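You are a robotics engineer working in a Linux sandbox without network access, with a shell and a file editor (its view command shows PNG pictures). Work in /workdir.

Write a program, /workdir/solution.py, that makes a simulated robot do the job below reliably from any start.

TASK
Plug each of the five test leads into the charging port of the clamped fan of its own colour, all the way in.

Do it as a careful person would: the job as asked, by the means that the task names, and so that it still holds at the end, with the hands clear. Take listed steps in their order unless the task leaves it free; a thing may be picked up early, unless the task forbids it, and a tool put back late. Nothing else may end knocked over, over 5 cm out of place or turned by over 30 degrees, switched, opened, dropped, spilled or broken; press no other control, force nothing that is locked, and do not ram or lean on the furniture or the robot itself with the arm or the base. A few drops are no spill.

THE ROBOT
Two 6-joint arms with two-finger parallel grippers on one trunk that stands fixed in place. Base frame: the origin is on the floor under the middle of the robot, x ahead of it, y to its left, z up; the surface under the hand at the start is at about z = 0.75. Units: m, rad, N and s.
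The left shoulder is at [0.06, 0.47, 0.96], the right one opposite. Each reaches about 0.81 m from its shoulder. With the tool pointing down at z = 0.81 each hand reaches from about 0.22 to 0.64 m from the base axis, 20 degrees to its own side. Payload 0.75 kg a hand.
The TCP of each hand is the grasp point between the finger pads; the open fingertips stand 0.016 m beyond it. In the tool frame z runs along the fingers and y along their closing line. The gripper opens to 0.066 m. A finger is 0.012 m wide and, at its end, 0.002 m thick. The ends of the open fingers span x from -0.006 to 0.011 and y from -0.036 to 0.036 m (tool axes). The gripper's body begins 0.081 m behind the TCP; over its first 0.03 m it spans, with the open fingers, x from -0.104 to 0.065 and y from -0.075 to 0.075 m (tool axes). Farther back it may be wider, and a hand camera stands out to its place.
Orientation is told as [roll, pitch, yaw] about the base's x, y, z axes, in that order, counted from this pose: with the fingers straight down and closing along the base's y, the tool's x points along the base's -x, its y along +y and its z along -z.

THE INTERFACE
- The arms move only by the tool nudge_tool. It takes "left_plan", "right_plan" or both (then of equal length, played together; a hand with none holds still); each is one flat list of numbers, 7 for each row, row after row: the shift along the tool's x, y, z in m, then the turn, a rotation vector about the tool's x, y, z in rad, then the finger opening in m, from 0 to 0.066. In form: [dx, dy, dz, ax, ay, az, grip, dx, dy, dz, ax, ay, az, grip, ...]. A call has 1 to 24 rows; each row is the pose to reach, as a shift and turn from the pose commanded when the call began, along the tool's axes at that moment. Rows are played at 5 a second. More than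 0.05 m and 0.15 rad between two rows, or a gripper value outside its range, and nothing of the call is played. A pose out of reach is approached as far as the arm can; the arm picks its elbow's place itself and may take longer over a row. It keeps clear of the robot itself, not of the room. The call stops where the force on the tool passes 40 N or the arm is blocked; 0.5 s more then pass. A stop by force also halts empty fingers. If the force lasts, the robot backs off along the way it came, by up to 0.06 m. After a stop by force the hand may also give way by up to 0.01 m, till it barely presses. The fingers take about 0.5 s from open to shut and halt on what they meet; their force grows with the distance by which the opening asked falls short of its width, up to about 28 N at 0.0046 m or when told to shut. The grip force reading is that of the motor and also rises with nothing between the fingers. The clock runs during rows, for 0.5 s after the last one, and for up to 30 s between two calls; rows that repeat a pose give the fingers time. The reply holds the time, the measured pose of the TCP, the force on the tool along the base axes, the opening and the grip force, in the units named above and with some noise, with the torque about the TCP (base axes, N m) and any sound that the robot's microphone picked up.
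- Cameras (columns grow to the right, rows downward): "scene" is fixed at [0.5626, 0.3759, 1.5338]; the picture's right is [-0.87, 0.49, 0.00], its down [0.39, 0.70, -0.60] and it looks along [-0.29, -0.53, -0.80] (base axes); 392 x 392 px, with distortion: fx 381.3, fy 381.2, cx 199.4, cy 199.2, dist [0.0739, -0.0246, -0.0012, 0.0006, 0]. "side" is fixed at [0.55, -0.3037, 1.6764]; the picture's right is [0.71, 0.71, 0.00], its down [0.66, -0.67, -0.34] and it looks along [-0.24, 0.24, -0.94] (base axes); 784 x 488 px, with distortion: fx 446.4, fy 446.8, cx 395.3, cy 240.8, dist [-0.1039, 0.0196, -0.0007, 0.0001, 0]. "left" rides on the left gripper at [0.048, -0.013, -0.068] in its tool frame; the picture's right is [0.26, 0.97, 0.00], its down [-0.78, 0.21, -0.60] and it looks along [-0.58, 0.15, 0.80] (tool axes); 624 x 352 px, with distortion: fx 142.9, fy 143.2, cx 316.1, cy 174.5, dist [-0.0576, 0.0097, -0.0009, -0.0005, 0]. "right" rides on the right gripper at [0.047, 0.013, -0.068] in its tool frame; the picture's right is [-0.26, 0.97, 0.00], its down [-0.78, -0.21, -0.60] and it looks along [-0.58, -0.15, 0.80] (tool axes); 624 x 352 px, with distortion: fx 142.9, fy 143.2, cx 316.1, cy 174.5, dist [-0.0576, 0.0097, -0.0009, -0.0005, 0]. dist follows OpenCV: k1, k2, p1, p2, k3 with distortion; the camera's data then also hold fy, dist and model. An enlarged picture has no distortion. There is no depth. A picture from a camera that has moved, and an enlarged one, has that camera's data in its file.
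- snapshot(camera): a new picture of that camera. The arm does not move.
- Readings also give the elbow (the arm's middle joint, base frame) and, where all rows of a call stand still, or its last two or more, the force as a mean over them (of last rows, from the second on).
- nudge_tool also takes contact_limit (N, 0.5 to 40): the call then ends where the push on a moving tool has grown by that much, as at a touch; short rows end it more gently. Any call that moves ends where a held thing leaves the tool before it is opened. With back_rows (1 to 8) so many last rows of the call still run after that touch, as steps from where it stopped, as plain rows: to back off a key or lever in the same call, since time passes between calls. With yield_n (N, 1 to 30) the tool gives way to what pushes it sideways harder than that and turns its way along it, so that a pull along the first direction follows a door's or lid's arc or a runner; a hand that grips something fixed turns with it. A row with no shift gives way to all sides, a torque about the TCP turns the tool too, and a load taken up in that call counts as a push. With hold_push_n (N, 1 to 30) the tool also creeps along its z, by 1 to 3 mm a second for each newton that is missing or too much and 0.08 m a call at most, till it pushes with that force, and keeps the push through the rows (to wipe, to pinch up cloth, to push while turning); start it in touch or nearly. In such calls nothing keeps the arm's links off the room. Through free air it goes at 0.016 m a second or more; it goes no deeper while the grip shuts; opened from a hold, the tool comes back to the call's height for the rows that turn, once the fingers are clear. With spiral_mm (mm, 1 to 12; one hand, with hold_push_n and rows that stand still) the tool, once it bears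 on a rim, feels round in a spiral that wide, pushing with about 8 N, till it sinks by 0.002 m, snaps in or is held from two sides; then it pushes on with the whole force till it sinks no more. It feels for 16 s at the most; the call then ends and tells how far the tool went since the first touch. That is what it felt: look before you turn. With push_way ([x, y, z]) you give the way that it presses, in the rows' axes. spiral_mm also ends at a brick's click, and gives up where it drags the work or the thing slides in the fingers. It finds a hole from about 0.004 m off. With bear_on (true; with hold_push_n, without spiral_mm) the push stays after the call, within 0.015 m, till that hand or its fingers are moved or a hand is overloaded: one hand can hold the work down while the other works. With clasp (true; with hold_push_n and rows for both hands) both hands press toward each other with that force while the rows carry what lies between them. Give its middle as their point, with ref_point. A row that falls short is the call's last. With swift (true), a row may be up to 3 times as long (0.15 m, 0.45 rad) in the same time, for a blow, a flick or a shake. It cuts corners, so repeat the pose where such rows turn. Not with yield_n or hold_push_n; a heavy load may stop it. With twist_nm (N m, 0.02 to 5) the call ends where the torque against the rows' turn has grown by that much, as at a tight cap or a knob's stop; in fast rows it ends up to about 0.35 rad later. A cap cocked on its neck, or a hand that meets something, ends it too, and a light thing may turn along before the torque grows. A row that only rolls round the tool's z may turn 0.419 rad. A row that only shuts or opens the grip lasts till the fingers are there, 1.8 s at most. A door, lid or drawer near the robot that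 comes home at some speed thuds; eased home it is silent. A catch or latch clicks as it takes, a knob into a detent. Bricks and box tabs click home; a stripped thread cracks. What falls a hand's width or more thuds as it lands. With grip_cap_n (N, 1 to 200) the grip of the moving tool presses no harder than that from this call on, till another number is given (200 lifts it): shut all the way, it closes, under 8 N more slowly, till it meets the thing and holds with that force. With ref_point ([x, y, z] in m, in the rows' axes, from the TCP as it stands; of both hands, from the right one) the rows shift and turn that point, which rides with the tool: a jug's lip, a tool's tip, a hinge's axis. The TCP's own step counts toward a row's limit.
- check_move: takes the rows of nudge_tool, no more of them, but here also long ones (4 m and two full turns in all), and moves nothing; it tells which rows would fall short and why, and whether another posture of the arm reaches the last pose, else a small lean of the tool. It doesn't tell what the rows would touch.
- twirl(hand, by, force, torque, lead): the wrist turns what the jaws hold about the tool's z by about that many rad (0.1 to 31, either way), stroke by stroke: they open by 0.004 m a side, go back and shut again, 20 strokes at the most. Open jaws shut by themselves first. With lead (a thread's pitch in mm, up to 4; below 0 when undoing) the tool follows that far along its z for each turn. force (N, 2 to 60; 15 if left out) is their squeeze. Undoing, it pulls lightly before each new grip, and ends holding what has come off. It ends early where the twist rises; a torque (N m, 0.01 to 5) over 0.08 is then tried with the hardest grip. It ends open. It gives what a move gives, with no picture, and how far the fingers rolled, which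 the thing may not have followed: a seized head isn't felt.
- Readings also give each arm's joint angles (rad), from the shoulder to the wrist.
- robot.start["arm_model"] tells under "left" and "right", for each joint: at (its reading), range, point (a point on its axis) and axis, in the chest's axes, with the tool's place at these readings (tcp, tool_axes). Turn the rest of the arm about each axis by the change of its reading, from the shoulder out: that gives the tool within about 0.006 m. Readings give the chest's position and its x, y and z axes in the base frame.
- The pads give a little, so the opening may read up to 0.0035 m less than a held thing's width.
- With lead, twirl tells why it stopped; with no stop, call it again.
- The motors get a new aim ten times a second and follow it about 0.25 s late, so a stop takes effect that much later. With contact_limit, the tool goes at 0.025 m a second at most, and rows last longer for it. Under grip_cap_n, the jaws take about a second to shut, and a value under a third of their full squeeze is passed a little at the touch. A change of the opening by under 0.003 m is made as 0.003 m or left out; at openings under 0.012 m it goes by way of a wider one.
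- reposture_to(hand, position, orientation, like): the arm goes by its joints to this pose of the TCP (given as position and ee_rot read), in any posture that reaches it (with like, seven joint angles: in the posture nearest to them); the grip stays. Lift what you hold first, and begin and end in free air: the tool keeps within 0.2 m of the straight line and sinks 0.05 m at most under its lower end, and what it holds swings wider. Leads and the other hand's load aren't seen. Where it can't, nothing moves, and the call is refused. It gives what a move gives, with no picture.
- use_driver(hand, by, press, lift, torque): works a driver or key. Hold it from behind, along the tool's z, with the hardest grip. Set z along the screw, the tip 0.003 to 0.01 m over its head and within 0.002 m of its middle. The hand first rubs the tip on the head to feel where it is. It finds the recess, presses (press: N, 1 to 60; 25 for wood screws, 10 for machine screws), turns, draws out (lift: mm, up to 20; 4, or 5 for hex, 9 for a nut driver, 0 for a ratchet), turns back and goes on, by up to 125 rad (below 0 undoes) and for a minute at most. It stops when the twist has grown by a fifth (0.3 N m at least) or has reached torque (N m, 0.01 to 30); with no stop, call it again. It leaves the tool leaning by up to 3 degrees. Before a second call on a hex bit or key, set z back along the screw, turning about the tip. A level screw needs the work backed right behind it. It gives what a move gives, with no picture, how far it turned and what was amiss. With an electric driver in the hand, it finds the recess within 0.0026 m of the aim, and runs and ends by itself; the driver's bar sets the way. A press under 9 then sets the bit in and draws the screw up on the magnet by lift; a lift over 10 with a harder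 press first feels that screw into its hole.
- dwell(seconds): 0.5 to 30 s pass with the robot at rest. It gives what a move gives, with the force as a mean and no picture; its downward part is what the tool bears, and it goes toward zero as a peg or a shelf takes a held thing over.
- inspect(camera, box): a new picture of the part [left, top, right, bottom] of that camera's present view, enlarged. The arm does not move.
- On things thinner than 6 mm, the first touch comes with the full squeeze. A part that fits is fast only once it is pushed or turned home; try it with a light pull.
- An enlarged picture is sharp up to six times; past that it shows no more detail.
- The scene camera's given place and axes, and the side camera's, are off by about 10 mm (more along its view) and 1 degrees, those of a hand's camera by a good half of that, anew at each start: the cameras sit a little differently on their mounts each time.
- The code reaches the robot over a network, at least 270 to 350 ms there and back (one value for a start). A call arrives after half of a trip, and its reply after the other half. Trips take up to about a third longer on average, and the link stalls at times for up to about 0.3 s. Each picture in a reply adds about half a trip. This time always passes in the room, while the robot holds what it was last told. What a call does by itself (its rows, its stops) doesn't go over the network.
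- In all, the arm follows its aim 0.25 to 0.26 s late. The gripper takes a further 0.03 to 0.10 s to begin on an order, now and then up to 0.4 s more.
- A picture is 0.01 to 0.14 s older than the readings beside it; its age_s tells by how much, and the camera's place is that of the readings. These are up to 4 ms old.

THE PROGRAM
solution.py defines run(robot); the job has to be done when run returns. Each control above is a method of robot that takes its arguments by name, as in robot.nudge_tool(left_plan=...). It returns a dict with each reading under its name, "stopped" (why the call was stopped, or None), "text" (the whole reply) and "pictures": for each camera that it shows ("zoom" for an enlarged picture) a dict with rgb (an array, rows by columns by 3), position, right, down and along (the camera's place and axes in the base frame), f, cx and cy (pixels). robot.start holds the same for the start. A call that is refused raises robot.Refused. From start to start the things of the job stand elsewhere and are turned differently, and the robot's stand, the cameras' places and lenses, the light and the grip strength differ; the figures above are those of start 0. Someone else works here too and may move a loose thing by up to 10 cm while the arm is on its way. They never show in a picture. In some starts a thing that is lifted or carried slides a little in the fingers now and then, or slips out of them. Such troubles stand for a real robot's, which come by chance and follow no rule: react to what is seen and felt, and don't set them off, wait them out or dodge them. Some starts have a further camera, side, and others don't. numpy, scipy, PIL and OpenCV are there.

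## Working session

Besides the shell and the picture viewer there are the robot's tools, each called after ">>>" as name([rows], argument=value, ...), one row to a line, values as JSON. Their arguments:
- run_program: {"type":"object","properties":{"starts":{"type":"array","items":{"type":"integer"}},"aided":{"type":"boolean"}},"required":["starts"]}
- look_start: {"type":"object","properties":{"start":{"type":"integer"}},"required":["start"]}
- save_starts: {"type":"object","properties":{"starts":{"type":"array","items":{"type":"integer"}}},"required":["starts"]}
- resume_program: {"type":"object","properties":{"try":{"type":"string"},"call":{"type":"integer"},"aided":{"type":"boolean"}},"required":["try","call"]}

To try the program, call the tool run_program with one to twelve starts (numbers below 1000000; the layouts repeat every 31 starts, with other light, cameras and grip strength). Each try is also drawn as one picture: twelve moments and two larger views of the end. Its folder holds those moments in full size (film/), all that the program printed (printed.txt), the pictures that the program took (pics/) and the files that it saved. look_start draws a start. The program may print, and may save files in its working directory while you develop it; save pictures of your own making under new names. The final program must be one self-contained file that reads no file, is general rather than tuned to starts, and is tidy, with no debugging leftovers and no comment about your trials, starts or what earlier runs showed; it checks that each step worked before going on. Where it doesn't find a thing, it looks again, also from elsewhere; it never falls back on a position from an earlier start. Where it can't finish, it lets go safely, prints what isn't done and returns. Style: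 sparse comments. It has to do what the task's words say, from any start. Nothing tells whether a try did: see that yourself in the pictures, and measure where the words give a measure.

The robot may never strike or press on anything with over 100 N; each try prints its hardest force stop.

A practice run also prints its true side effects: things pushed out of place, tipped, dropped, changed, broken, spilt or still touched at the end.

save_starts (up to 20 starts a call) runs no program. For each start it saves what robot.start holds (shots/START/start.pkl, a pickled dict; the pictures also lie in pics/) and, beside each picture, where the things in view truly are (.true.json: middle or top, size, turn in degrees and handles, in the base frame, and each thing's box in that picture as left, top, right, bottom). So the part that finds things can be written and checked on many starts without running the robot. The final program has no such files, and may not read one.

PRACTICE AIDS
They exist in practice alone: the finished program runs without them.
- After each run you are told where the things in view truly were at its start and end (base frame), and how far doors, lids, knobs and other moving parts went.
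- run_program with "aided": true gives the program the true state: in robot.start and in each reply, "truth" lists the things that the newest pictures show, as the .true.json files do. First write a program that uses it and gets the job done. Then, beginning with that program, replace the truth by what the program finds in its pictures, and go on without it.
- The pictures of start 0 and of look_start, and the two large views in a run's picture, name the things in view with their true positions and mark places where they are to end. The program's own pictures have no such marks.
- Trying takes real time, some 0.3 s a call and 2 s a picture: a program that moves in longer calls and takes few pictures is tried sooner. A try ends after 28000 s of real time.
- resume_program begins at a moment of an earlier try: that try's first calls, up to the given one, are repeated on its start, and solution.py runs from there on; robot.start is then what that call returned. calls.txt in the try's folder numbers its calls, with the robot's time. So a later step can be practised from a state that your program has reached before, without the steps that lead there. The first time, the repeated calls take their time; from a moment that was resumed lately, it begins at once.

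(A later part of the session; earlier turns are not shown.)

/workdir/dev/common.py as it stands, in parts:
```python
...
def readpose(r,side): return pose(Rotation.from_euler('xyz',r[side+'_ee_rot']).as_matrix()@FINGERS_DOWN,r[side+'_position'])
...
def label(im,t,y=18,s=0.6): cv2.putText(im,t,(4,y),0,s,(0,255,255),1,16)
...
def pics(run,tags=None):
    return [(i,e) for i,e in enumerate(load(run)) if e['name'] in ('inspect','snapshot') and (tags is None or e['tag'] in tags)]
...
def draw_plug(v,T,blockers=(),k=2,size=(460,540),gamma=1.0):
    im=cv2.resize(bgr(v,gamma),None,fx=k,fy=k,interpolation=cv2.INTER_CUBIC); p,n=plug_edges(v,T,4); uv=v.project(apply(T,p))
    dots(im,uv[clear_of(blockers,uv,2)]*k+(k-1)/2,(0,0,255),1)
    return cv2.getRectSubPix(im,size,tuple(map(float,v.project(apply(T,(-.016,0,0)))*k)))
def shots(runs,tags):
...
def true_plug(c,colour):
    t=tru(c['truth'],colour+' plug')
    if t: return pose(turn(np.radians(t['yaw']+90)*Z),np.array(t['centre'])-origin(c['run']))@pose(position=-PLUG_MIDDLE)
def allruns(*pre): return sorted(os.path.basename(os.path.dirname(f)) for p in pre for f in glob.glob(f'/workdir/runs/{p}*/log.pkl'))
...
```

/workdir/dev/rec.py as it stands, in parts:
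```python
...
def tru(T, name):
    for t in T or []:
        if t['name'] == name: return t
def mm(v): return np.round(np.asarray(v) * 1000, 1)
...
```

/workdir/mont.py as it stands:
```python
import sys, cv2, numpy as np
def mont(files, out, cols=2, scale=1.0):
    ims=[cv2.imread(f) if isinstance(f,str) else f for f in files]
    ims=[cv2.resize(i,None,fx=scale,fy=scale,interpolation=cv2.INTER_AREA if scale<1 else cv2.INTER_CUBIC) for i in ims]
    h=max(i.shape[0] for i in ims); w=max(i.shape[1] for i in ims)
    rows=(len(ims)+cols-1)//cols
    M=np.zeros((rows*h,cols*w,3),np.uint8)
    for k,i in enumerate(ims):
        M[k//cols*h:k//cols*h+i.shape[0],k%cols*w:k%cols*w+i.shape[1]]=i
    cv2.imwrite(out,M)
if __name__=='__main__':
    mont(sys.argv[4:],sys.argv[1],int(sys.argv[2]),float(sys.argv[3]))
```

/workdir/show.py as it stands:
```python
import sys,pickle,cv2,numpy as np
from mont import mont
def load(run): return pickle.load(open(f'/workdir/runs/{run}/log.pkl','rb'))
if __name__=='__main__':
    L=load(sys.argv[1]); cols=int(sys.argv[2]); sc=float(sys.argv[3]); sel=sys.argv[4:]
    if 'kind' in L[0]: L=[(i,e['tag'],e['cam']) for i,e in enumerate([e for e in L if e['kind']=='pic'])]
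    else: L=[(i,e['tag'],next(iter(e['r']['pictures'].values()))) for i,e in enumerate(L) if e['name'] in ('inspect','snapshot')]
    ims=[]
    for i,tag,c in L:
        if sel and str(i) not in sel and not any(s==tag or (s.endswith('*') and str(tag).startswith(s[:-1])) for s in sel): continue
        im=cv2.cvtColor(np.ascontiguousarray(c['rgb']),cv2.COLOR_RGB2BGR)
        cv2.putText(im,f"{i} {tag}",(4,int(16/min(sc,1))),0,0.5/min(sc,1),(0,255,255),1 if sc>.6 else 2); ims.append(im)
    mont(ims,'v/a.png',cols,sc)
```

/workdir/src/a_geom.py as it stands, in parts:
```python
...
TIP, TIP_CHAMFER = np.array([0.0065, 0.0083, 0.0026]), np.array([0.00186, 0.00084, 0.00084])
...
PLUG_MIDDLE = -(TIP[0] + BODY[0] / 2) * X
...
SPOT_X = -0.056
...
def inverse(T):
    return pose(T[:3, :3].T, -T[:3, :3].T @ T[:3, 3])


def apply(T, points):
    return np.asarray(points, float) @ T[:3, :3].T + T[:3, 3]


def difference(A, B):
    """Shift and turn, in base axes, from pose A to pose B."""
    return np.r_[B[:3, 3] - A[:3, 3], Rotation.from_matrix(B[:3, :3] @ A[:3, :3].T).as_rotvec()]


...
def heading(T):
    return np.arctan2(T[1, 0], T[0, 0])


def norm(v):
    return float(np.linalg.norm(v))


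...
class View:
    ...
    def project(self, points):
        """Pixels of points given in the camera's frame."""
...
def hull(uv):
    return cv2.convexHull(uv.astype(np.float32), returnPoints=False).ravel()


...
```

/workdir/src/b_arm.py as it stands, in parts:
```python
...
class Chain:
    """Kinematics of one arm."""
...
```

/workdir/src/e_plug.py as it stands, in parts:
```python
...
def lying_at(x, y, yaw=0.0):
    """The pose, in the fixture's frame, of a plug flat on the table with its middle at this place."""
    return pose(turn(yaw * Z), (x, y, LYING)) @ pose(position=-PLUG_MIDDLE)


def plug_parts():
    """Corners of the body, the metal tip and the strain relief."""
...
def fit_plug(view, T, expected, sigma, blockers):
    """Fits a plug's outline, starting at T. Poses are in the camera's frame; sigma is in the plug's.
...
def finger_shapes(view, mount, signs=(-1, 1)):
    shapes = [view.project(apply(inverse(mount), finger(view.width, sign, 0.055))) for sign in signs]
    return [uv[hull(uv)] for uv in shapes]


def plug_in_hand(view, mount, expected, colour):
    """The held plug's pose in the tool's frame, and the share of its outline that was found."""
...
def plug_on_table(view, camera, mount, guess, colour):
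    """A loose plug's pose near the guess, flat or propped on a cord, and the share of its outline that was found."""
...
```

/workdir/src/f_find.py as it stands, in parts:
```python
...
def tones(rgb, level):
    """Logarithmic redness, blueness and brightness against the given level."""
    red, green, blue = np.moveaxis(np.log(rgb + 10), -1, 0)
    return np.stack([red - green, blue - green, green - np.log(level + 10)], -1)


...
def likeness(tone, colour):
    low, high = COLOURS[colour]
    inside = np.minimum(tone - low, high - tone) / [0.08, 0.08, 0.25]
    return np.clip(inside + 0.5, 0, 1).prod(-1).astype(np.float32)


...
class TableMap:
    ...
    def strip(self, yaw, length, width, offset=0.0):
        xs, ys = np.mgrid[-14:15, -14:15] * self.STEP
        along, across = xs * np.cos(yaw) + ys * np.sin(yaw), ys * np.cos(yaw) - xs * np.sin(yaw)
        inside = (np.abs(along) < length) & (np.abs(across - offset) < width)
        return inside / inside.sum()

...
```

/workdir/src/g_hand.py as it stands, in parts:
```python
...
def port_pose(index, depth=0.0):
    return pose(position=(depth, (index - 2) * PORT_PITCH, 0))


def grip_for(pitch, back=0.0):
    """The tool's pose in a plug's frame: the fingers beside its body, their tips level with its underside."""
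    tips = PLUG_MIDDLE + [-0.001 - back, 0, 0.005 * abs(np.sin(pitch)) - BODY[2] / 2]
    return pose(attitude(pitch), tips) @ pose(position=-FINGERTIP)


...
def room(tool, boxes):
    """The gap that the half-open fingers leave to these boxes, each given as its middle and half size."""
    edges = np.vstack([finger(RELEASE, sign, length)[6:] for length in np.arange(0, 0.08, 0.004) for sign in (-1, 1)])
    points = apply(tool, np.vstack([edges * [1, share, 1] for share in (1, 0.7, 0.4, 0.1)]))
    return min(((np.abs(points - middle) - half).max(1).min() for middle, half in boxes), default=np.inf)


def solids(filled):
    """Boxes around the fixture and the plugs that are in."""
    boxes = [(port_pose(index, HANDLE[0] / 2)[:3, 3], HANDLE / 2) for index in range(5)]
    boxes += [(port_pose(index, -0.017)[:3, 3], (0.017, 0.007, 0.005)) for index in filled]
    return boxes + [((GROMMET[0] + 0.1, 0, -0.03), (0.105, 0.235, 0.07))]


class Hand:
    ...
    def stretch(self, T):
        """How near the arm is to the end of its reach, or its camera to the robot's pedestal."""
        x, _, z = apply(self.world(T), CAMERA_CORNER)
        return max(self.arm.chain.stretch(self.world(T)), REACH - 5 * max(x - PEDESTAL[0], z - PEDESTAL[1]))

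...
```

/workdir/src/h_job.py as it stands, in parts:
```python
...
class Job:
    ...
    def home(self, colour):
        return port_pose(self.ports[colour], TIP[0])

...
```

View /workdir/v/a.png

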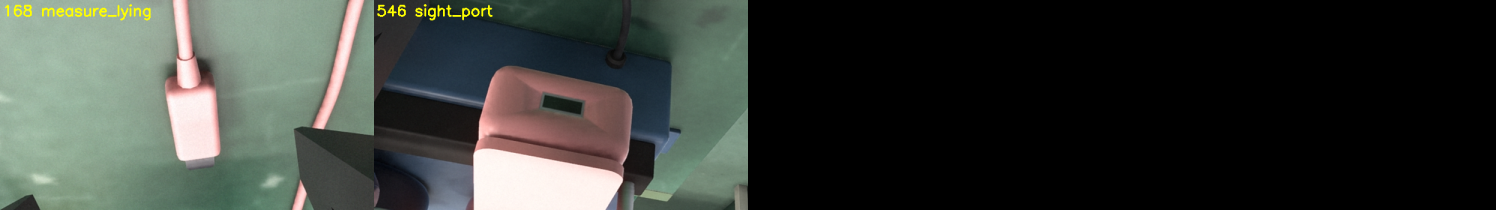

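```bash
cd /workdir; cat > dev/t_pale.py <<'E'
from dev.common import *
import collections
R=collections.defaultdict(list)
for c in shots(allruns(*sys.argv[1:]),['measure_lying','measure_held']):
    v=c['view']; col=c['colour']
    if col not in('pink','white'): continue
    if c['tag']=='measure_lying':
        if 'plug' not in c or not c['truth']: continue
        tp=true_plug(c,col)
        if tp is None or sum(r[0]==c['run'] for r in R[c['tag'],col])>2: continue
        T,sh=plug_on_table(v,c['camera'],c['mount'],c['plug'],col)
        if norm(apply(T,PLUG_MIDDLE)-apply(tp,PLUG_MIDDLE))>.006: continue
        T=inverse(c['camera'])@T
    else:
        if sum(r[0]==c['run'] for r in R[c['tag'],col])>1: continue
        T,sh=plug_in_hand(v,c['mount'],c['held'],col); T=inverse(c['mount'])@T
    uv=v.project(apply(T,plug_parts()[0])); mask=np.zeros(v.rgb.shape[:2],np.uint8); cv2.fillConvexPoly(mask,np.round(uv[hull(uv)]).astype(np.int32),1)
    tone=tones(v.rgb[mask>0],np.median(v.rgb[...,1]))
    R[c['tag'],col].append((c['run'],c['i'],np.percentile(tone[:,0],[25,50,75,90]),[likeness(tone,k).mean() for k in ('pink','white')]))
for k,rows in R.items():
    print(k,len(rows)); rows.sort(key=lambda r:r[2][2]*(1 if k[1]=='pink' else -1))
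    for r in rows[:4]: print('   ',r[0],r[1],r[2].round(2),np.round(r[3],2))
E
python3 -m dev.t_pale 019 020 023 030 032
```

```text
('measure_lying', 'white') 23
    032_start9 127 [0.02 0.03 0.04 0.04] [0.   0.79]
    020_start7 131 [0.01 0.02 0.03 0.03] [0.   0.89]
    032_start11 129 [0.01 0.02 0.02 0.03] [0.  0.8]
    032_start38 141 [-0.    0.    0.01  0.01] [0.   0.91]
('measure_held', 'white') 41
    032_start9 136 [-0.    0.03  0.04  0.04] [0.   0.47]
    032_start11 138 [-0.    0.02  0.03  0.04] [0.   0.41]
    020_start7 144 [0.01 0.03 0.03 0.04] [0.   0.71]
    032_start9 138 [0.   0.02 0.03 0.04] [0.   0.87]
('measure_lying', 'pink') 41
    032_start62 166 [0.03 0.04 0.19 0.35] [0.27 0.65]
    032_start62 168 [0.06 0.08 0.21 0.35] [0.34 0.55]
    032_start11 170 [0.08 0.11 0.22 0.35] [0.5  0.39]
    030_start8 195 [0.07 0.1  0.22 0.33] [0.48 0.43]
('measure_held', 'pink') 39
    023_start4 268 [0.27 0.3  0.31 0.33] [0.87 0.  ]
    030_start4 234 [0.28 0.3  0.31 0.33] [0.87 0.  ]
    032_start62 564 [0.25 0.28 0.31 0.34] [0.88 0.  ]
    023_start1 313 [0.22 0.3  0.31 0.34] [0.83 0.  ]
```

```bash
cd /workdir; awk -F']' '{n=substr($1,2)+0} n>=398&&n<=456' runs/032_start36/full.txt | cut -c1-120; python3 - <<'E'
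from dev.common import *
print([(i,e['tag']) for i,e in pics('032_start36') if 398<i<540])
E
```

```text
[399] seated pink 0.77 0.96 [  1.3   0.8  -0.6 -12.4  59.3  -1.9]
[399] plan 0.2 yellow
[399] TAKE yellow right pitch 0.65 to [6.5 0.  0. ]
[403] sight True [ 0.1 -0.6]
[406] lying 0.83 [ -51.  -220.8   -0.3] [ 0.    0.01 -0.36]
[408]   0.0 [-6.9  3.9 11.8] [ -0.  -3.   6. -11.  -5.   1.]
[409]   0.0 [-5.4  2.8  9.5] [-0. -3.  7. -9. -4.  3.]
[410]   0.0 [-4.   1.7  5.1] [-1. -4.  7. -6. -5.  4.]
[411]   0.0 [-2.8  0.8  3.1] [-2. -3.  6. -7. -5.  5.]
[412]   0.0 [-0.6  0.1  0.6] [-2. -3.  6. -7. -5.  6.]
[413] pick [-0.4  0.4  0.6] 0.0112
[415] held 0.57 [ -1.   -0.5  -5.3 -12.1 194.4 -12.6] 0.0112
[418] held 0.7 [ -0.6  -0.3   0.7  -7.6 -12.8 -14.7] 0.0112
[418] TROUBLE yellow the plug sits badly in the fingers
[422]   0.0 [2.  0.1 6.9] [  2.   0.   4. -12.   1.  11.]
[423]   0.0 [-0.6  1.8  3.1] [ 1. -1.  5. -9.  2.  6.]
[424]   0.0 [-0.3  1.   2. ] [-0. -1.  5. -6.  2.  4.]
[430]   seen yellow 1.0 [ -57. -216.] 0.0
[430] plan 0.2 yellow
[430] TAKE yellow right pitch 0.65 to [6.5 0.  0. ]
[433] sight True [-0.1  0.4]
[436] lying 0.5 [ -53.4 -214.2    0.5] [ 0.01 -0.    0.09]
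[438]   0.0 [-8.6  1.8 11.5] [ -4.  -3.   3. -14.  -5.   8.]
[439]   0.0 [-6.4 -0.1  9.4] [-3. -2.  2. -9. -3.  8.]
[440]   0.0 [-4.5  0.4  5.5] [-4. -2.  2. -5. -3.  2.]
[441]   0.0 [-1.6 -0.4  2.3] [-3. -3.  3. -8. -2.  5.]
[442]   0.0 [-0.8  0.9  1.5] [-3. -2.  2. -3. -0.  2.]
[443] pick [-0.1  0.3  1.3] 0.0135
[446]   0.0 [-1.2 -0.4 10.4] [-3. -2.  4. -8. -3.  3.]
[447]   0.0 [-0.9 -0.8  6.5] [-3. -2.  3. -8. -3.  1.]
[448]   0.0 [0.4 1.1 3.9] [-3. -2.  4. -6. -2.  2.]
[449] pick [0.9 1.5 4.2] 0.0112
[451] held 0.65 [ 0.1 -0.2 -3.1  3.6 99.  -3.7] 0.0112
[454] held 0.67 [-0.9 -0.1 -1.5 -5.3 69.3 -4.9] 0.0112
[454] TROUBLE yellow the plug sits badly in the fingers
[(399, 'measure_seated'), (403, 'sight_port'), (406, 'measure_lying'), (415, 'measure_held'), (418, 'measure_held'), (430, 'scan'), (433, 'sight_port'), (436, 'measure_lying'), (451, 'measure_held'), (454, 'measure_held'), (466, 'scan'), (469, 'sight_port'), (472, 'measure_lying'), (491, 'scan'), (494, 'sight_port'), (497, 'measure_lying'), (499, 'measure_lying'), (502, 'scan'), (505, 'scan'), (508, 'scan'), (512, 'scan'), (516, 'sight_port'), (519, 'measure_lying'), (538, 'scan')]
```

```bash
cd /workdir; python3 show.py 032_start36 4 0.62 406 415 418 430 436 451 472 497 519 538 
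```

```text
(no output)
```

View /workdir/v/a.png

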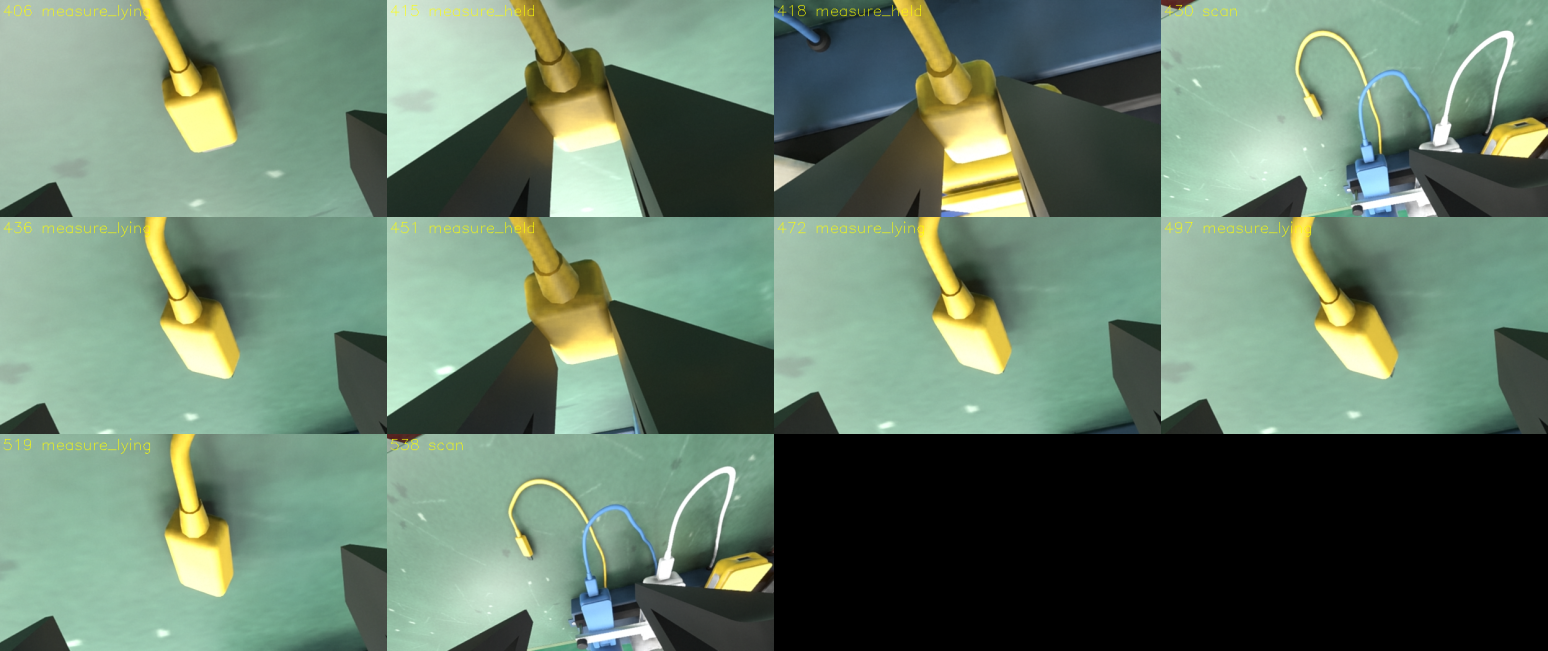

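```bash
cd /workdir; python3 - <<'E'
from dev.common import *
L=load('032_start36'); st=L[0]['r']
print(np.round(st['arm_model']['right']['range'],2).tolist())
ch=Chain(st,'right'); sh,el,wr=ch.points[[1,2,4]]; print(sh,norm(el-sh),norm(wr-el),norm(ch.home[:3,3]-wr))
c=L[415]['ctx']; print(c['frame'][:3,3],heading(c['frame']))
for p in (-.35,-.45,-.55,-.65,-.75,-.85,-.95):
    print(p,[round(ch.stretch(c['frame']@port_pose(2,TIP[0])@grip_for(p,b)),3) for b in (0,.003,.006)],[round(room(port_pose(2,TIP[0])@grip_for(p,b),solids((0,1,3,4)))*1000,1) for b in (0,.003,.006)], round(room(lying_at(SPOT_X,-.22)@grip_for(p,0),solids((0,1,3,4)))*1000,1))
import re
for run in allruns('019','020','023','030','032'):
    L=load(run); ch={s:Chain(L[0]['r'],s) for s in('left','right')}; best=(0,)
    for i,e in enumerate(L):
        if e['name']=='nudge_tool':
            s='left' if 'left_plan' in e['kw'] else 'right'; best=max(best,(round(ch[s].stretch(readpose(e['r'],s)),3),i,e['tag'],e['r'][s+'_joint angles'][3]))
    print(run,best,[(i,e['tag']) for i,e in enumerate(L) if e['name']=='nudge_tool' and 'out of reach' in e['r']['text']][:4])
E
```

```text
[[-3.05, 3.05], [-1.82, 1.22], [0.0, 0.0], [0.03, 3.11], [-3.05, 3.05], [-1.83, 2.2], [-3.05, 3.05]]
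[ 0.06 -0.47  0.96] 0.3058427373667716 0.3000140830027817 0.1997475907238933
[0.4559 0.0499 0.8164] -0.002250306178021728
-0.35 [1.005, 1.003, 1.0] [np.float64(8.3), np.float64(11.3), np.float64(14.3)] 18.9
-0.45 [0.988, 0.985, 0.983] [np.float64(8.5), np.float64(11.5), np.float64(14.5)] 22.8
-0.55 [0.972, 0.969, 0.967] [np.float64(8.7), np.float64(11.7), np.float64(14.7)] 25.9
-0.65 [0.957, 0.955, 0.953] [np.float64(9.0), np.float64(12.0), np.float64(15.0)] 28.1
-0.75 [0.945, 0.943, 0.941] [np.float64(9.3), np.float64(12.3), np.float64(15.3)] 31.2
-0.85 [0.934, 0.932, 0.93] [np.float64(9.7), np.float64(12.7), np.float64(15.7)] 32.2
-0.95 [0.926, 0.924, 0.922] [np.float64(10.1), np.float64(13.1), np.float64(16.1)] 34.7
019_start1 (0.926, 22, 'travel', 0.97) []
019_start2 (0.913, 115, 'travel', 1.038) []
019_start3 (0.916, 143, 'travel', 1.016) []
020_start1 (0.922, 28, 'travel', 0.99) [(282, 'carry')]
020_start3 (0.914, 219, 'travel', 1.03) []
020_start5 (0.962, 461, 'set_grip', 0.752) []
020_start7 (0.918, 27, 'travel', 1.012) []
023_start1 (0.92, 28, 'travel', 0.998) [(314, 'carry'), (315, 'carry')]
023_start2 (0.901, 364, 'relax', 1.094) []
023_start3 (0.937, 228, 'steer', 0.909) []
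023_start4 (0.976, 387, 'relax', 0.641) []
023_start6 (0.941, 194, 'steer', 0.892) []
023_start8 (0.901, 289, 'set_grip', 1.091) []
030_start3 (0.939, 214, 'steer', 0.902) []
030_start4 (0.921, 125, 'travel', 0.995) []
030_start8 (0.899, 346, 'steer', 1.101) []
032_start10 (0.945, 332, 'steer', 0.866) []
032_start11 (0.89, 336, 'travel', 1.147) []
032_start36 (0.949, 562, 'travel', 0.836) []
032_start38 (0.919, 26, 'travel', 1.007) []
032_start62 (0.946, 230, 'travel', 0.857) []
032_start9 (0.883, 353, 'travel', 1.173) []
```

```bash
cd /workdir; cat > dev/t_x.py <<'E'
from dev.common import *
ims=[]
for c in shots(['032_start36'],['measure_held']):
    if c['colour']!='yellow': continue
    v=c['view']; m=c['mount']; T=inverse(m)@c['held']; bl=finger_shapes(v,m,[np.sign(m[1,3])])
    t=tru(c['truth'],'yellow plug'); 
    if c['i']==415: print(t)
    tp=true_plug(c,'yellow'); P=c['camera']@T
    f0,s0=fit_plug(v,T,T,[0.004, 0.0003, 0.002, 0.02, 0.15, 0.02],bl); f1,s1=plug_in_hand(v,m,c['held'],'yellow'); f1=inverse(m)@f1
    print(c['i'],'exp-true',mm(apply(P,PLUG_MIDDLE)-apply(tp,PLUG_MIDDLE)),'direct',round(s0,2),mm(difference(np.eye(4),inverse(T)@f0)),mm(apply(c['camera']@f0,PLUG_MIDDLE)-apply(tp,PLUG_MIDDLE)),'search',round(s1,2),mm(difference(np.eye(4),inverse(T)@f1)),mm(apply(c['camera']@f1,PLUG_MIDDLE)-apply(tp,PLUG_MIDDLE)))
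    if c['i'] in (415,418): ims+= [draw_plug(v,x,bl,1.5,(300,330)) for x in ((T,f0,f1) if c['i']==415 else (f0,f1))]
cv2.imwrite('v/a.png',np.hstack(ims))
E
python3 -m dev.t_x
```

```text
74 exp-true [-0.   0.5 -0.6] direct 0.88 [  1.1  -0.3   0.3   6.9 -37.  -11.6] [ 1.1  0.5 -1.1] search 0.88 [  1.1  -0.3   0.3   7.3 -36.8 -11.5] [ 1.1  0.5 -1.1]
{'name': 'yellow plug', 'centre': [0.399, -0.171, 0.769], 'size': [0.012, 0.008, 0.038], 'yaw': -112.0, 'tilt': 90, 'foot_top_z': [0.765, 0.773]}
415 exp-true [ 1.6 -0.4 -0.6] direct 0.86 [-0.3 -0.2  0.1 -5.6 -7.5  0.1] [ 1.2 -0.5 -0.7] search 0.57 [ -1.   -0.5  -5.3 -12.1 194.4 -12.6] [ 0.9 -0.4 -2.3]
418 exp-true [ 1.   0.1 -0.7] direct 0.7 [ -0.6  -0.3   0.7  -7.6 -12.8 -14.7] [ 0.4  0.  -0.3] search 0.7 [ -0.6  -0.3   0.7  -7.6 -12.8 -14.7] [ 0.4  0.  -0.3]
451 exp-true [ 0.6 -0.1  0.2] direct 0.83 [ 0.6  0.3 -1.2 11.6 18.9 19.8] [ 1.3 -0.1 -0.6] search 0.65 [ 0.1 -0.2 -3.1  3.6 99.  -3.7] [ 0.9 -0.2 -1. ]
454 exp-true [ 0.3 -0.3 -0.5] direct 0.71 [-1.  -0.1 -1.3 -5.1 64.7 -6.6] [-0.6 -0.3 -0.6] search 0.67 [-0.9 -0.1 -1.5 -5.3 69.3 -4.9] [-0.5 -0.3 -0.7]
```

View /workdir/v/a.png

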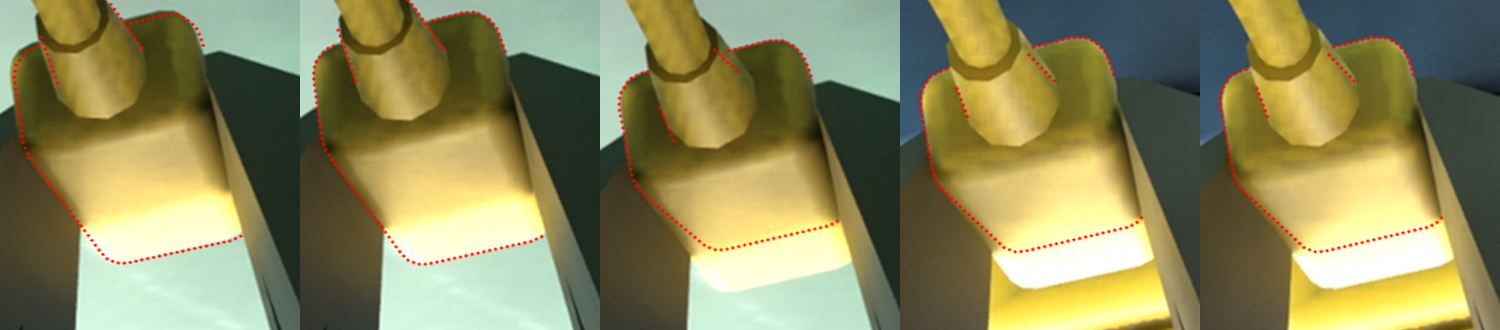

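```bash
cd /workdir; python3 - <<'E'
from dev.common import *
P=pics('032_start62'); print([(i,e['tag'][-5:]) for i,e in P if 545<i<570 or 700<i<762])
L=load('032_start62')
for i in (552,564,722): print(i,[ (t['centre'],t['yaw'],t.get('tilt')) for t in L[i]['r'].get('truth',[]) if t['name'] in('black plug','pink plug')])
E
awk -F']' '{n=substr($1,2)+0} n>=700&&n<=760' runs/032_start62/full.txt | cut -c1-120
```

```text
[(546, '_port'), (549, 'lying'), (551, 'lying'), (562, '_held'), (564, '_held'), (701, 'eated'), (704, 'eated'), (707, 'eated'), (711, 'scan'), (714, 'scan'), (718, 'scan'), (722, 'scan'), (725, 'scan'), (728, 'scan'), (732, 'scan'), (736, 'scan'), (739, '_port'), (742, 'lying'), (744, 'lying'), (747, 'scan'), (750, 'scan'), (754, 'scan'), (758, 'scan'), (761, 'scan')]
552 [([0.391, -0.02, 0.816], -90.0, 92), ([0.348, -0.033, 0.754], -86.0, 90)]
564 [([0.375, 0.032, 0.769], -65.0, 22), ([0.364, 0.059, 0.81], -90.0, 91)]
722 [([0.376, 0.028, 0.768], -89.0, 17), ([0.391, 0.06, 0.817], -90.0, 90)]
[701] seated yellow 0.87 0.48 [ 0.2 -0.2 -0.3  1.1 19.9 -2.6]
[704] seated white 0.87 0.98 [ 0.2 -0.3 -0.3 -3.  20.5 -2. ]
[707] seated blue 0.84 0.49 [ 0.4  0.  -0.5 -9.1 21.9 -1.2]
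[722]   seen black 0.67 [-22.5 130.5] -0.79
[722] plan 0.0 black
[722] TROUBLE black the plug is out of reach
[736]   seen black 0.5 [ 21. 309.] 0.2
[736] plan 0.1 black
[736] TAKE black left pitch 0.35 to [ 6.5 80.   0. ]
[739] sight True [-0.1 -1.1]
[742] lying 0.0 [  5.8 291.1  -0. ] [-0.   -0.   -2.74]
[744] lying 0.0 [  8.3 290.1  -0. ] [ 0.   -0.   -2.43]
[758]   seen black 0.63 [-19.5 136.5] 1.18
[758] plan 0.0 black
[758] TROUBLE black the plug is out of reach
```

```bash
cd /workdir; python3 show.py 032_start62 3 0.8 549 564 711 714 718 722
```

```text
(no output)
```

View /workdir/v/a.png

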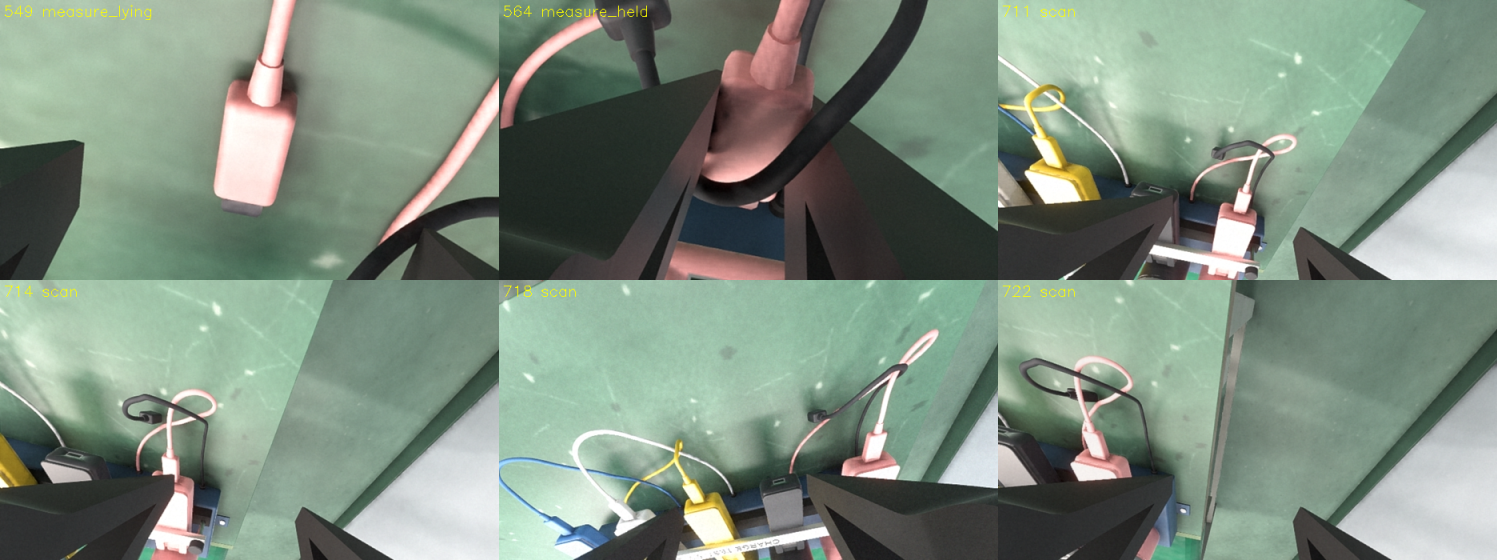

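```bash
cd /workdir; python3 -m dev.t_push 032 | grep -A1 " F " | grep -v "^--" | cut -c1-110; awk -F']' '{n=substr($1,2)+0} n>=138&&n<=172' runs/032_start36/full.txt | cut -c1-120
```

```text
2_0 blu r F 10 (0.7,0.1) (0.9,-0.1) (-0.9,-0.4) | -0.2 0.5 1.1 2.0 2.2
2_0 blu r S 16 (-0.1,-0.4) (0.3,-0.3) (0.6,-0.2) | -0.5 -0.2 1.5 2.3 2.4 2.5 4.2 4.7 8.0
2_0 pin l F 11 (-0.5,-1.5) (-0.4,-0.3) (-0.8,-0.3) | -0.3 -0.2 0.4 0.5 0.7
2_0 pin l S 17 (-1.2,-0.0) (-0.7,-0.1) (-0.6,0.2) | 0.1 0.7 0.7 1.0 1.8 3.3 3.4 6.6
2_1 pin l F 10 (-0.7,-0.5) (-0.7,-0.5) (0.7,-0.5) | 0.4 1.1 1.5 1.9 2.2
2_1 pin l S 17 (-0.8,-0.4) (-0.8,-0.4) (0.6,-0.6) | 0.2 0.8 1.7 2.1 2.8 3.3 3.5 3.9 4.7 8.4
2_6 whi r F 11 (1.4,-0.1) (0.8,0.1) (0.1,-0.2) | -0.4 0.5 1.0 1.4 1.7
2_6 whi r F 11 (1.2,0.2) (1.4,0.2) (1.4,0.2) | 0.4
2_6 whi r F 11 (2.0,-0.6) (1.2,-0.6) (1.2,-0.6) | 0.1
2_6 whi r F 11 (1.0,-0.3) (0.9,0.0) (0.2,-0.9) | 0.1 0.5 0.7 1.1 1.5
2_6 whi r S 13 (0.9,-0.1) (0.9,-0.1) (0.7,0.0) | -0.1 0.3 0.4 1.1 1.7 3.5 7.1
2_6 pin l F 10 (-0.5,0.0) (-0.6,-0.0) (-1.0,0.0) | 0.3 0.8 1.3 1.5 1.7
2_6 pin l F 12 (-0.4,-0.0) (-0.3,-0.1) (-0.3,-0.4) | -0.2 1.5 1.8 1.9 2.2
2_6 pin l F 11 (0.3,-0.3) (-0.0,-0.0) (-0.7,-0.2) | -0.4 1.5 1.7 1.8 1.8
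2_6 pin l S 18 (-1.3,-1.1) (-0.3,-0.7) (-0.1,0.3) | 0.3 0.3 0.4 0.5 1.4 2.1 4.1 4.4 8.1
2_8 blu r F 11 (-1.1,0.1) (-0.2,0.1) (0.2,-0.0) | 0.2 1.0 1.3 1.8 2.0
2_8 blu r F 11 (0.9,-0.3) (1.0,-0.1) (1.0,-0.1) | 0.8
2_8 blu r S 14 (0.1,0.4) (0.1,0.4) (0.6,0.4) | -0.2 1.4 1.4 1.7 2.4 4.1 7.6
2_2 bla l F 11 (-0.9,-0.6) (1.7,-0.9) (1.7,-0.9) | 0.1
2_2 bla l S 14 (0.3,-0.4) (0.3,-0.4) (1.1,-0.3) | -0.1 0.8 1.8 2.3 4.0 4.3 4.6 8.0
2_2 pin l F 10 (-0.8,-0.2) (-0.8,-0.2) (-0.5,-0.4) | 0.1 0.1 0.1 0.2 0.1
2_2 pin l F 13 (-0.9,-1.0) (-0.6,-0.5) (-0.1,-0.1) | 0.2 0.3 0.3 0.4 0.4
2_2 pin l F 7 (0.4,-0.4) (-0.5,-0.6) (-1.6,0.4) | -0.0 0.1
2_2 pin l F 13 (-0.2,-0.2) (-0.1,-0.8) (0.2,0.4) | 0.1 0.0 -0.0 -0.0 0.1
2_2 pin l F 11 (-1.4,-0.5) (-0.7,-0.5) (0.8,-1.6) | -0.5 0.0 0.7 0.9 1.3
2_2 pin l F 14 (-0.3,-0.3) (-0.1,-0.3) (1.0,-0.4) | 0.4 0.6 1.0 1.1 1.5
2_2 pin l S 16 (0.2,-0.3) (-0.4,-0.3) (-1.1,-0.5) | -0.1 0.8 1.0 1.3 2.1 3.6 4.4 7.8
[138] held 0.81 [-0.2  0.   0.2 -8.8  6.1 -1.5] 0.0112
[140] held 0.87 [ 0.2 -0.  -0.  -2.  -8.9  1. ] 0.0112
[141]   0.0 [-13.4  -0.    0.6] [  2. -12.   3.  -3.  -6.  -0.]
[142]   0.0 [-10.    0.3   1.1] [ 1. -9. -1. -3. -3.  1.]
[143]   0.0 [-5.   1.   3.4] [ 1. -8.  2. -4. -6.  2.]
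[144]   0.0 [-3.9  0.5  1.3] [-0. -6.  0. -3. -6.  0.]
[145]   0.0 [-1.2  1.3  0.3] [-1. -6.  1. -3. -5. -1.]
[146]   0.0 [-0.9  1.6  0.3] [-3. -4. -2. -3. -2. -3.]
[147]   0.0 [0.2 1.6 0.4] [-5. -3. -3. -3.  0. -3.]
[148]   0.0 [0.4 1.5 0.4] [-6. -6.  3. -4. -5. -3.]
[149]   0.0 [0.6 1.6 0.2] [-7. -7.  5. -4. -6. -1.]
[150]   0.0 [0.5 1.5 0.3] [-9. -8.  8. -3. -8. -1.]
[151]   0.0 [0.5 1.4 0.3] [-10.  -9.  10.  -2.  -9.  -0.]
[151] push False [0.5 1.4 0.3] heard: snap sighted
[152]   0.0 [12.3  0.3  0.2] [-10. -10.  12.  -1.  -9.   1.]
[153]   0.0 [ 9.1 -4.8 -3.7] [ -6. -11.   7.   0.  -6.   1.]
[154]   0.0 [ 3.8 -2.1 -2.5] [ -4. -14.   8.   0.  -7.   1.]
[155]   0.0 [-0.9 -1.1 -1.3] [ -3. -16.  10.  -1. -11.   1.]
[156] held 0.85 [ 0.  -0.  -0.   1.1 -0.4 -0.3] 0.0112
[157]   0.0 [-11.4   1.6   2.4] [ -3. -13.   7.   0.  -3.  -1.]
[158]   0.0 [-9.  -1.8  2.4] [-2. -8.  1.  1. -1. -2.]
[159]   0.0 [-5.9 -1.3  1. ] [-1. -4. -5.  1.  3. -3.]
[160]   0.0 [-2.6 -0.2  0.8] [-0. -5. -1. -1. -3. -0.]
[161]   0.0 [-0.8  1.4 -0.1] [-1. -5.  0. -2.  1.  0.]
[162]   0.0 [-0.8  1.4  0. ] [-2. -5.  2. -4. -2.  1.]
[163]   0.0 [-0.4  0.8  0.1] [-4. -6.  4. -4. -5.  1.]
[164]   2.5 [0.5 0.8 0. ] [ 4. 11.  0.] [-19.  -8.   4. -12.  -9.   2.] 
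[165]   5.0 [ 1.   0.6 -0.2] [ 0.  9. -2.] [-34.  -9.   1. -18.  -8.   2.] 
[166]   7.5 [ 1.4  0.1 -0.2] [-13.  -5.   0.] [-49.  -9.  -3. -24.  -8.   3.] 
[167]  10.0 [ 1.7  0.1 -0.2] [-17.  -9.   0.] [-64. -11.  -4. -31. -11.   3.] 
[168] push False [ 1.  -0.1  0.1]  sighted
[169]   0.0 [12.2 -0.5  0.2] [-3. -9. 10. -3. -6.  8.]
[170]   0.0 [ 6.7 -2.5 -3.7] [ -2. -10.   7.  -4.  -5.   8.]
[171]   0.0 [ 3.6 -0.4 -2. ] [ -1. -14.  10.  -5.  -7.   8.]
[172]   0.0 [-0.9 -0.9 -1.8] [ -0. -17.  14.  -8. -12.   8.]
```

```bash
cd /workdir; cat runs/0{19,20,23,30,32}_*/full.txt | grep "held" | python3 -c "
import sys,re,numpy as np
A=np.array([[float(x) for x in re.findall(r'-?\d+\.?\d*',l.split('held')[1])] for l in sys.stdin]); print(len(A)); print(np.percentile(np.abs(A[:,[1,3,5]]),[50,90,97,99,100],axis=0).round(1)); print(np.percentile(A[:,0],[0,2,5,10,50]))"; grep -H held runs/0{19,20,23,30,32}_*/full.txt | python3 -c "
import sys,re
for l in sys.stdin:
    v=[float(x) for x in re.findall(r'-?\d+\.?\d*',l.split('held')[1])]
    if max(abs(v[1]),abs(v[3]))>2.2 or abs(v[5])>80: print(l[5:].strip().replace('/full.txt',''))"
```

```text
020_start1:[234] held 0.82 [  0.1   0.    2.4   7.9 -42.9  -8.6] 0.0113
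020_start5:[162] held 0.91 [ -0.2  -0.2   2.6 -13.5 -58.2  -6.7] 0.0115
020_start5:[318] held 0.81 [  1.4  -0.3   2.7  -5.4 -52.7 -23.8] 0.0112
020_start5:[408] held 0.95 [ -1.   -0.4   2.3 -15.2 -44.9 -11.9] 0.0112
023_start3:[286] held 0.75 [ -1.4   0.2  -3.6  -4.5 153.8  14.2] 0.0112
023_start4:[363] held 0.82 [   0.1   -0.2    0.9   -3.2 -237.4   -2.6] 0.0112
023_start6:[108] held 0.21 [  -2.1    0.5    9.3   -0.7 -399.9   16.7] 0.0112
023_start6:[131] held 0.57 [  0.4  -0.5   0.8  -3.2 -86.4 -11.8] 0.0112
032_start36:[415] held 0.57 [ -1.   -0.5  -5.3 -12.1 194.4 -12.6] 0.0112
032_start36:[451] held 0.65 [ 0.1 -0.2 -3.1  3.6 99.  -3.7] 0.0112
032_start38:[256] held 0.83 [  -0.1    0.1    5.6    5.7 -386.     8.3] 0.0112
032_start62:[564] held 0.61 [ -0.5  -0.1  -3.   -3.2 122.1   0.6] 0.0112Traceback (most recent call last):
  File "<string>", line 3, in <module>
    A=np.array([[float(x) for x in re.findall(r'-?\d+\.?\d*',l.split('held')[1])] for l in sys.stdin]); print(len(A)); print(np.percentile(np.abs(A[:,[1,3,5]]),[50,90,97,99,100],axis=0).round(1)); print(np.percentile(A[:,0],[0,2,5,10,50]))
ValueError: setting an array element with a sequence. The requested array has an inhomogeneous shape after 1 dimensions. The detected shape was (277,) + inhomogeneous part.
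```

```bash
cd /workdir; awk -F']' '{n=substr($1,2)+0} n>=248&&n<=280' runs/032_start38/full.txt | grep -v " 0.0 \[" | cut -c1-120;  awk -F']' '{n=substr($1,2)+0} n>=355&&n<=366' runs/023_start4/full.txt | grep -v " 0.0 \[" | cut -c1-120; python3 - <<'E'
from dev.common import *
ims=[]
for run,idx in (('032_start38',(254,256)),('023_start4',(360,361,363))):
  for c in shots([run],['measure_held']):
    if idx[0]-2<=c['i']<=idx[-1]:
        im=cv2.resize(bgr(c['view']),None,fx=.6,fy=.6); label(im,f"{run} {c['i']}"); ims.append(im)
cv2.imwrite('v/a.png',np.hstack(ims))
E
```

```text
[251] pick [ 0.6 -1.   1.8] 0.0112
[253] held 0.79 [ 1.6 -0.1  0.9 -0.6 -3.  -5.9] 0.0112
[256] held 0.83 [  -0.1    0.1    5.6    5.7 -386.     8.3] 0.0112
[265]   2.5 [ 0.7 -0.2 -0.3] [ 1. -5. -3.] [-17.  -7.   3.  -8.  -8.  -4.] 
[266]   2.5 [ 0.9 -0.3 -0.3] [ 0. -5. -3.] [-17.  -7.   4.  -8.  -8.  -6.] 
[267]   5.0 [ 1.2 -0.2 -0.3] [-5. -1. -3.] [-30.  -8.  -1. -14.  -8.  -6.] 
[268]   7.5 [ 1.8  0.  -0.3] [-12.   4.  -2.] [-42.  -8.  -4. -20. -10.  -4.] 
[269]  10.0 [ 2.2  0.3 -0.3] [-11.   0.  -3.] [-54. -10.  -7. -26. -14.  -3.] 
[270]  12.5 [ 3.6  0.4 -0.1] [-14.  -0.  -5.] [-65. -10.  -8. -32. -16.  -1.] 
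[271]  12.5 [3.7 0.3 0. ] [-16.   3.   1.] [-64.  -9. -10. -32. -16.   1.] 
[272]  15.0 [4.5 0.5 0.1] [-18.   2.   1.] [-74. -10. -14. -38. -17.  -0.] 
[273]    ! steer heard: snap
[273]  17.5 [8.5 0.4 1. ] [-22.   4.  -1.] [-84. -10. -16. -42. -18.  -2.] heard: snap
[274] push True [7.9 0.3 1.3] heard: snap sighted
[279] seated pink 0.83 0.96 [  0.4   0.6  -1.  -16.9  61.6   3.2]
[279] plan 0.2 yellow
[279] TAKE yellow right pitch 0.45 to [6.5 0.  0. ]
[359] pick [-1.8  0.7  1.4] 0.0112
[363] held 0.82 [   0.1   -0.2    0.9   -3.2 -237.4   -2.6] 0.0112
```

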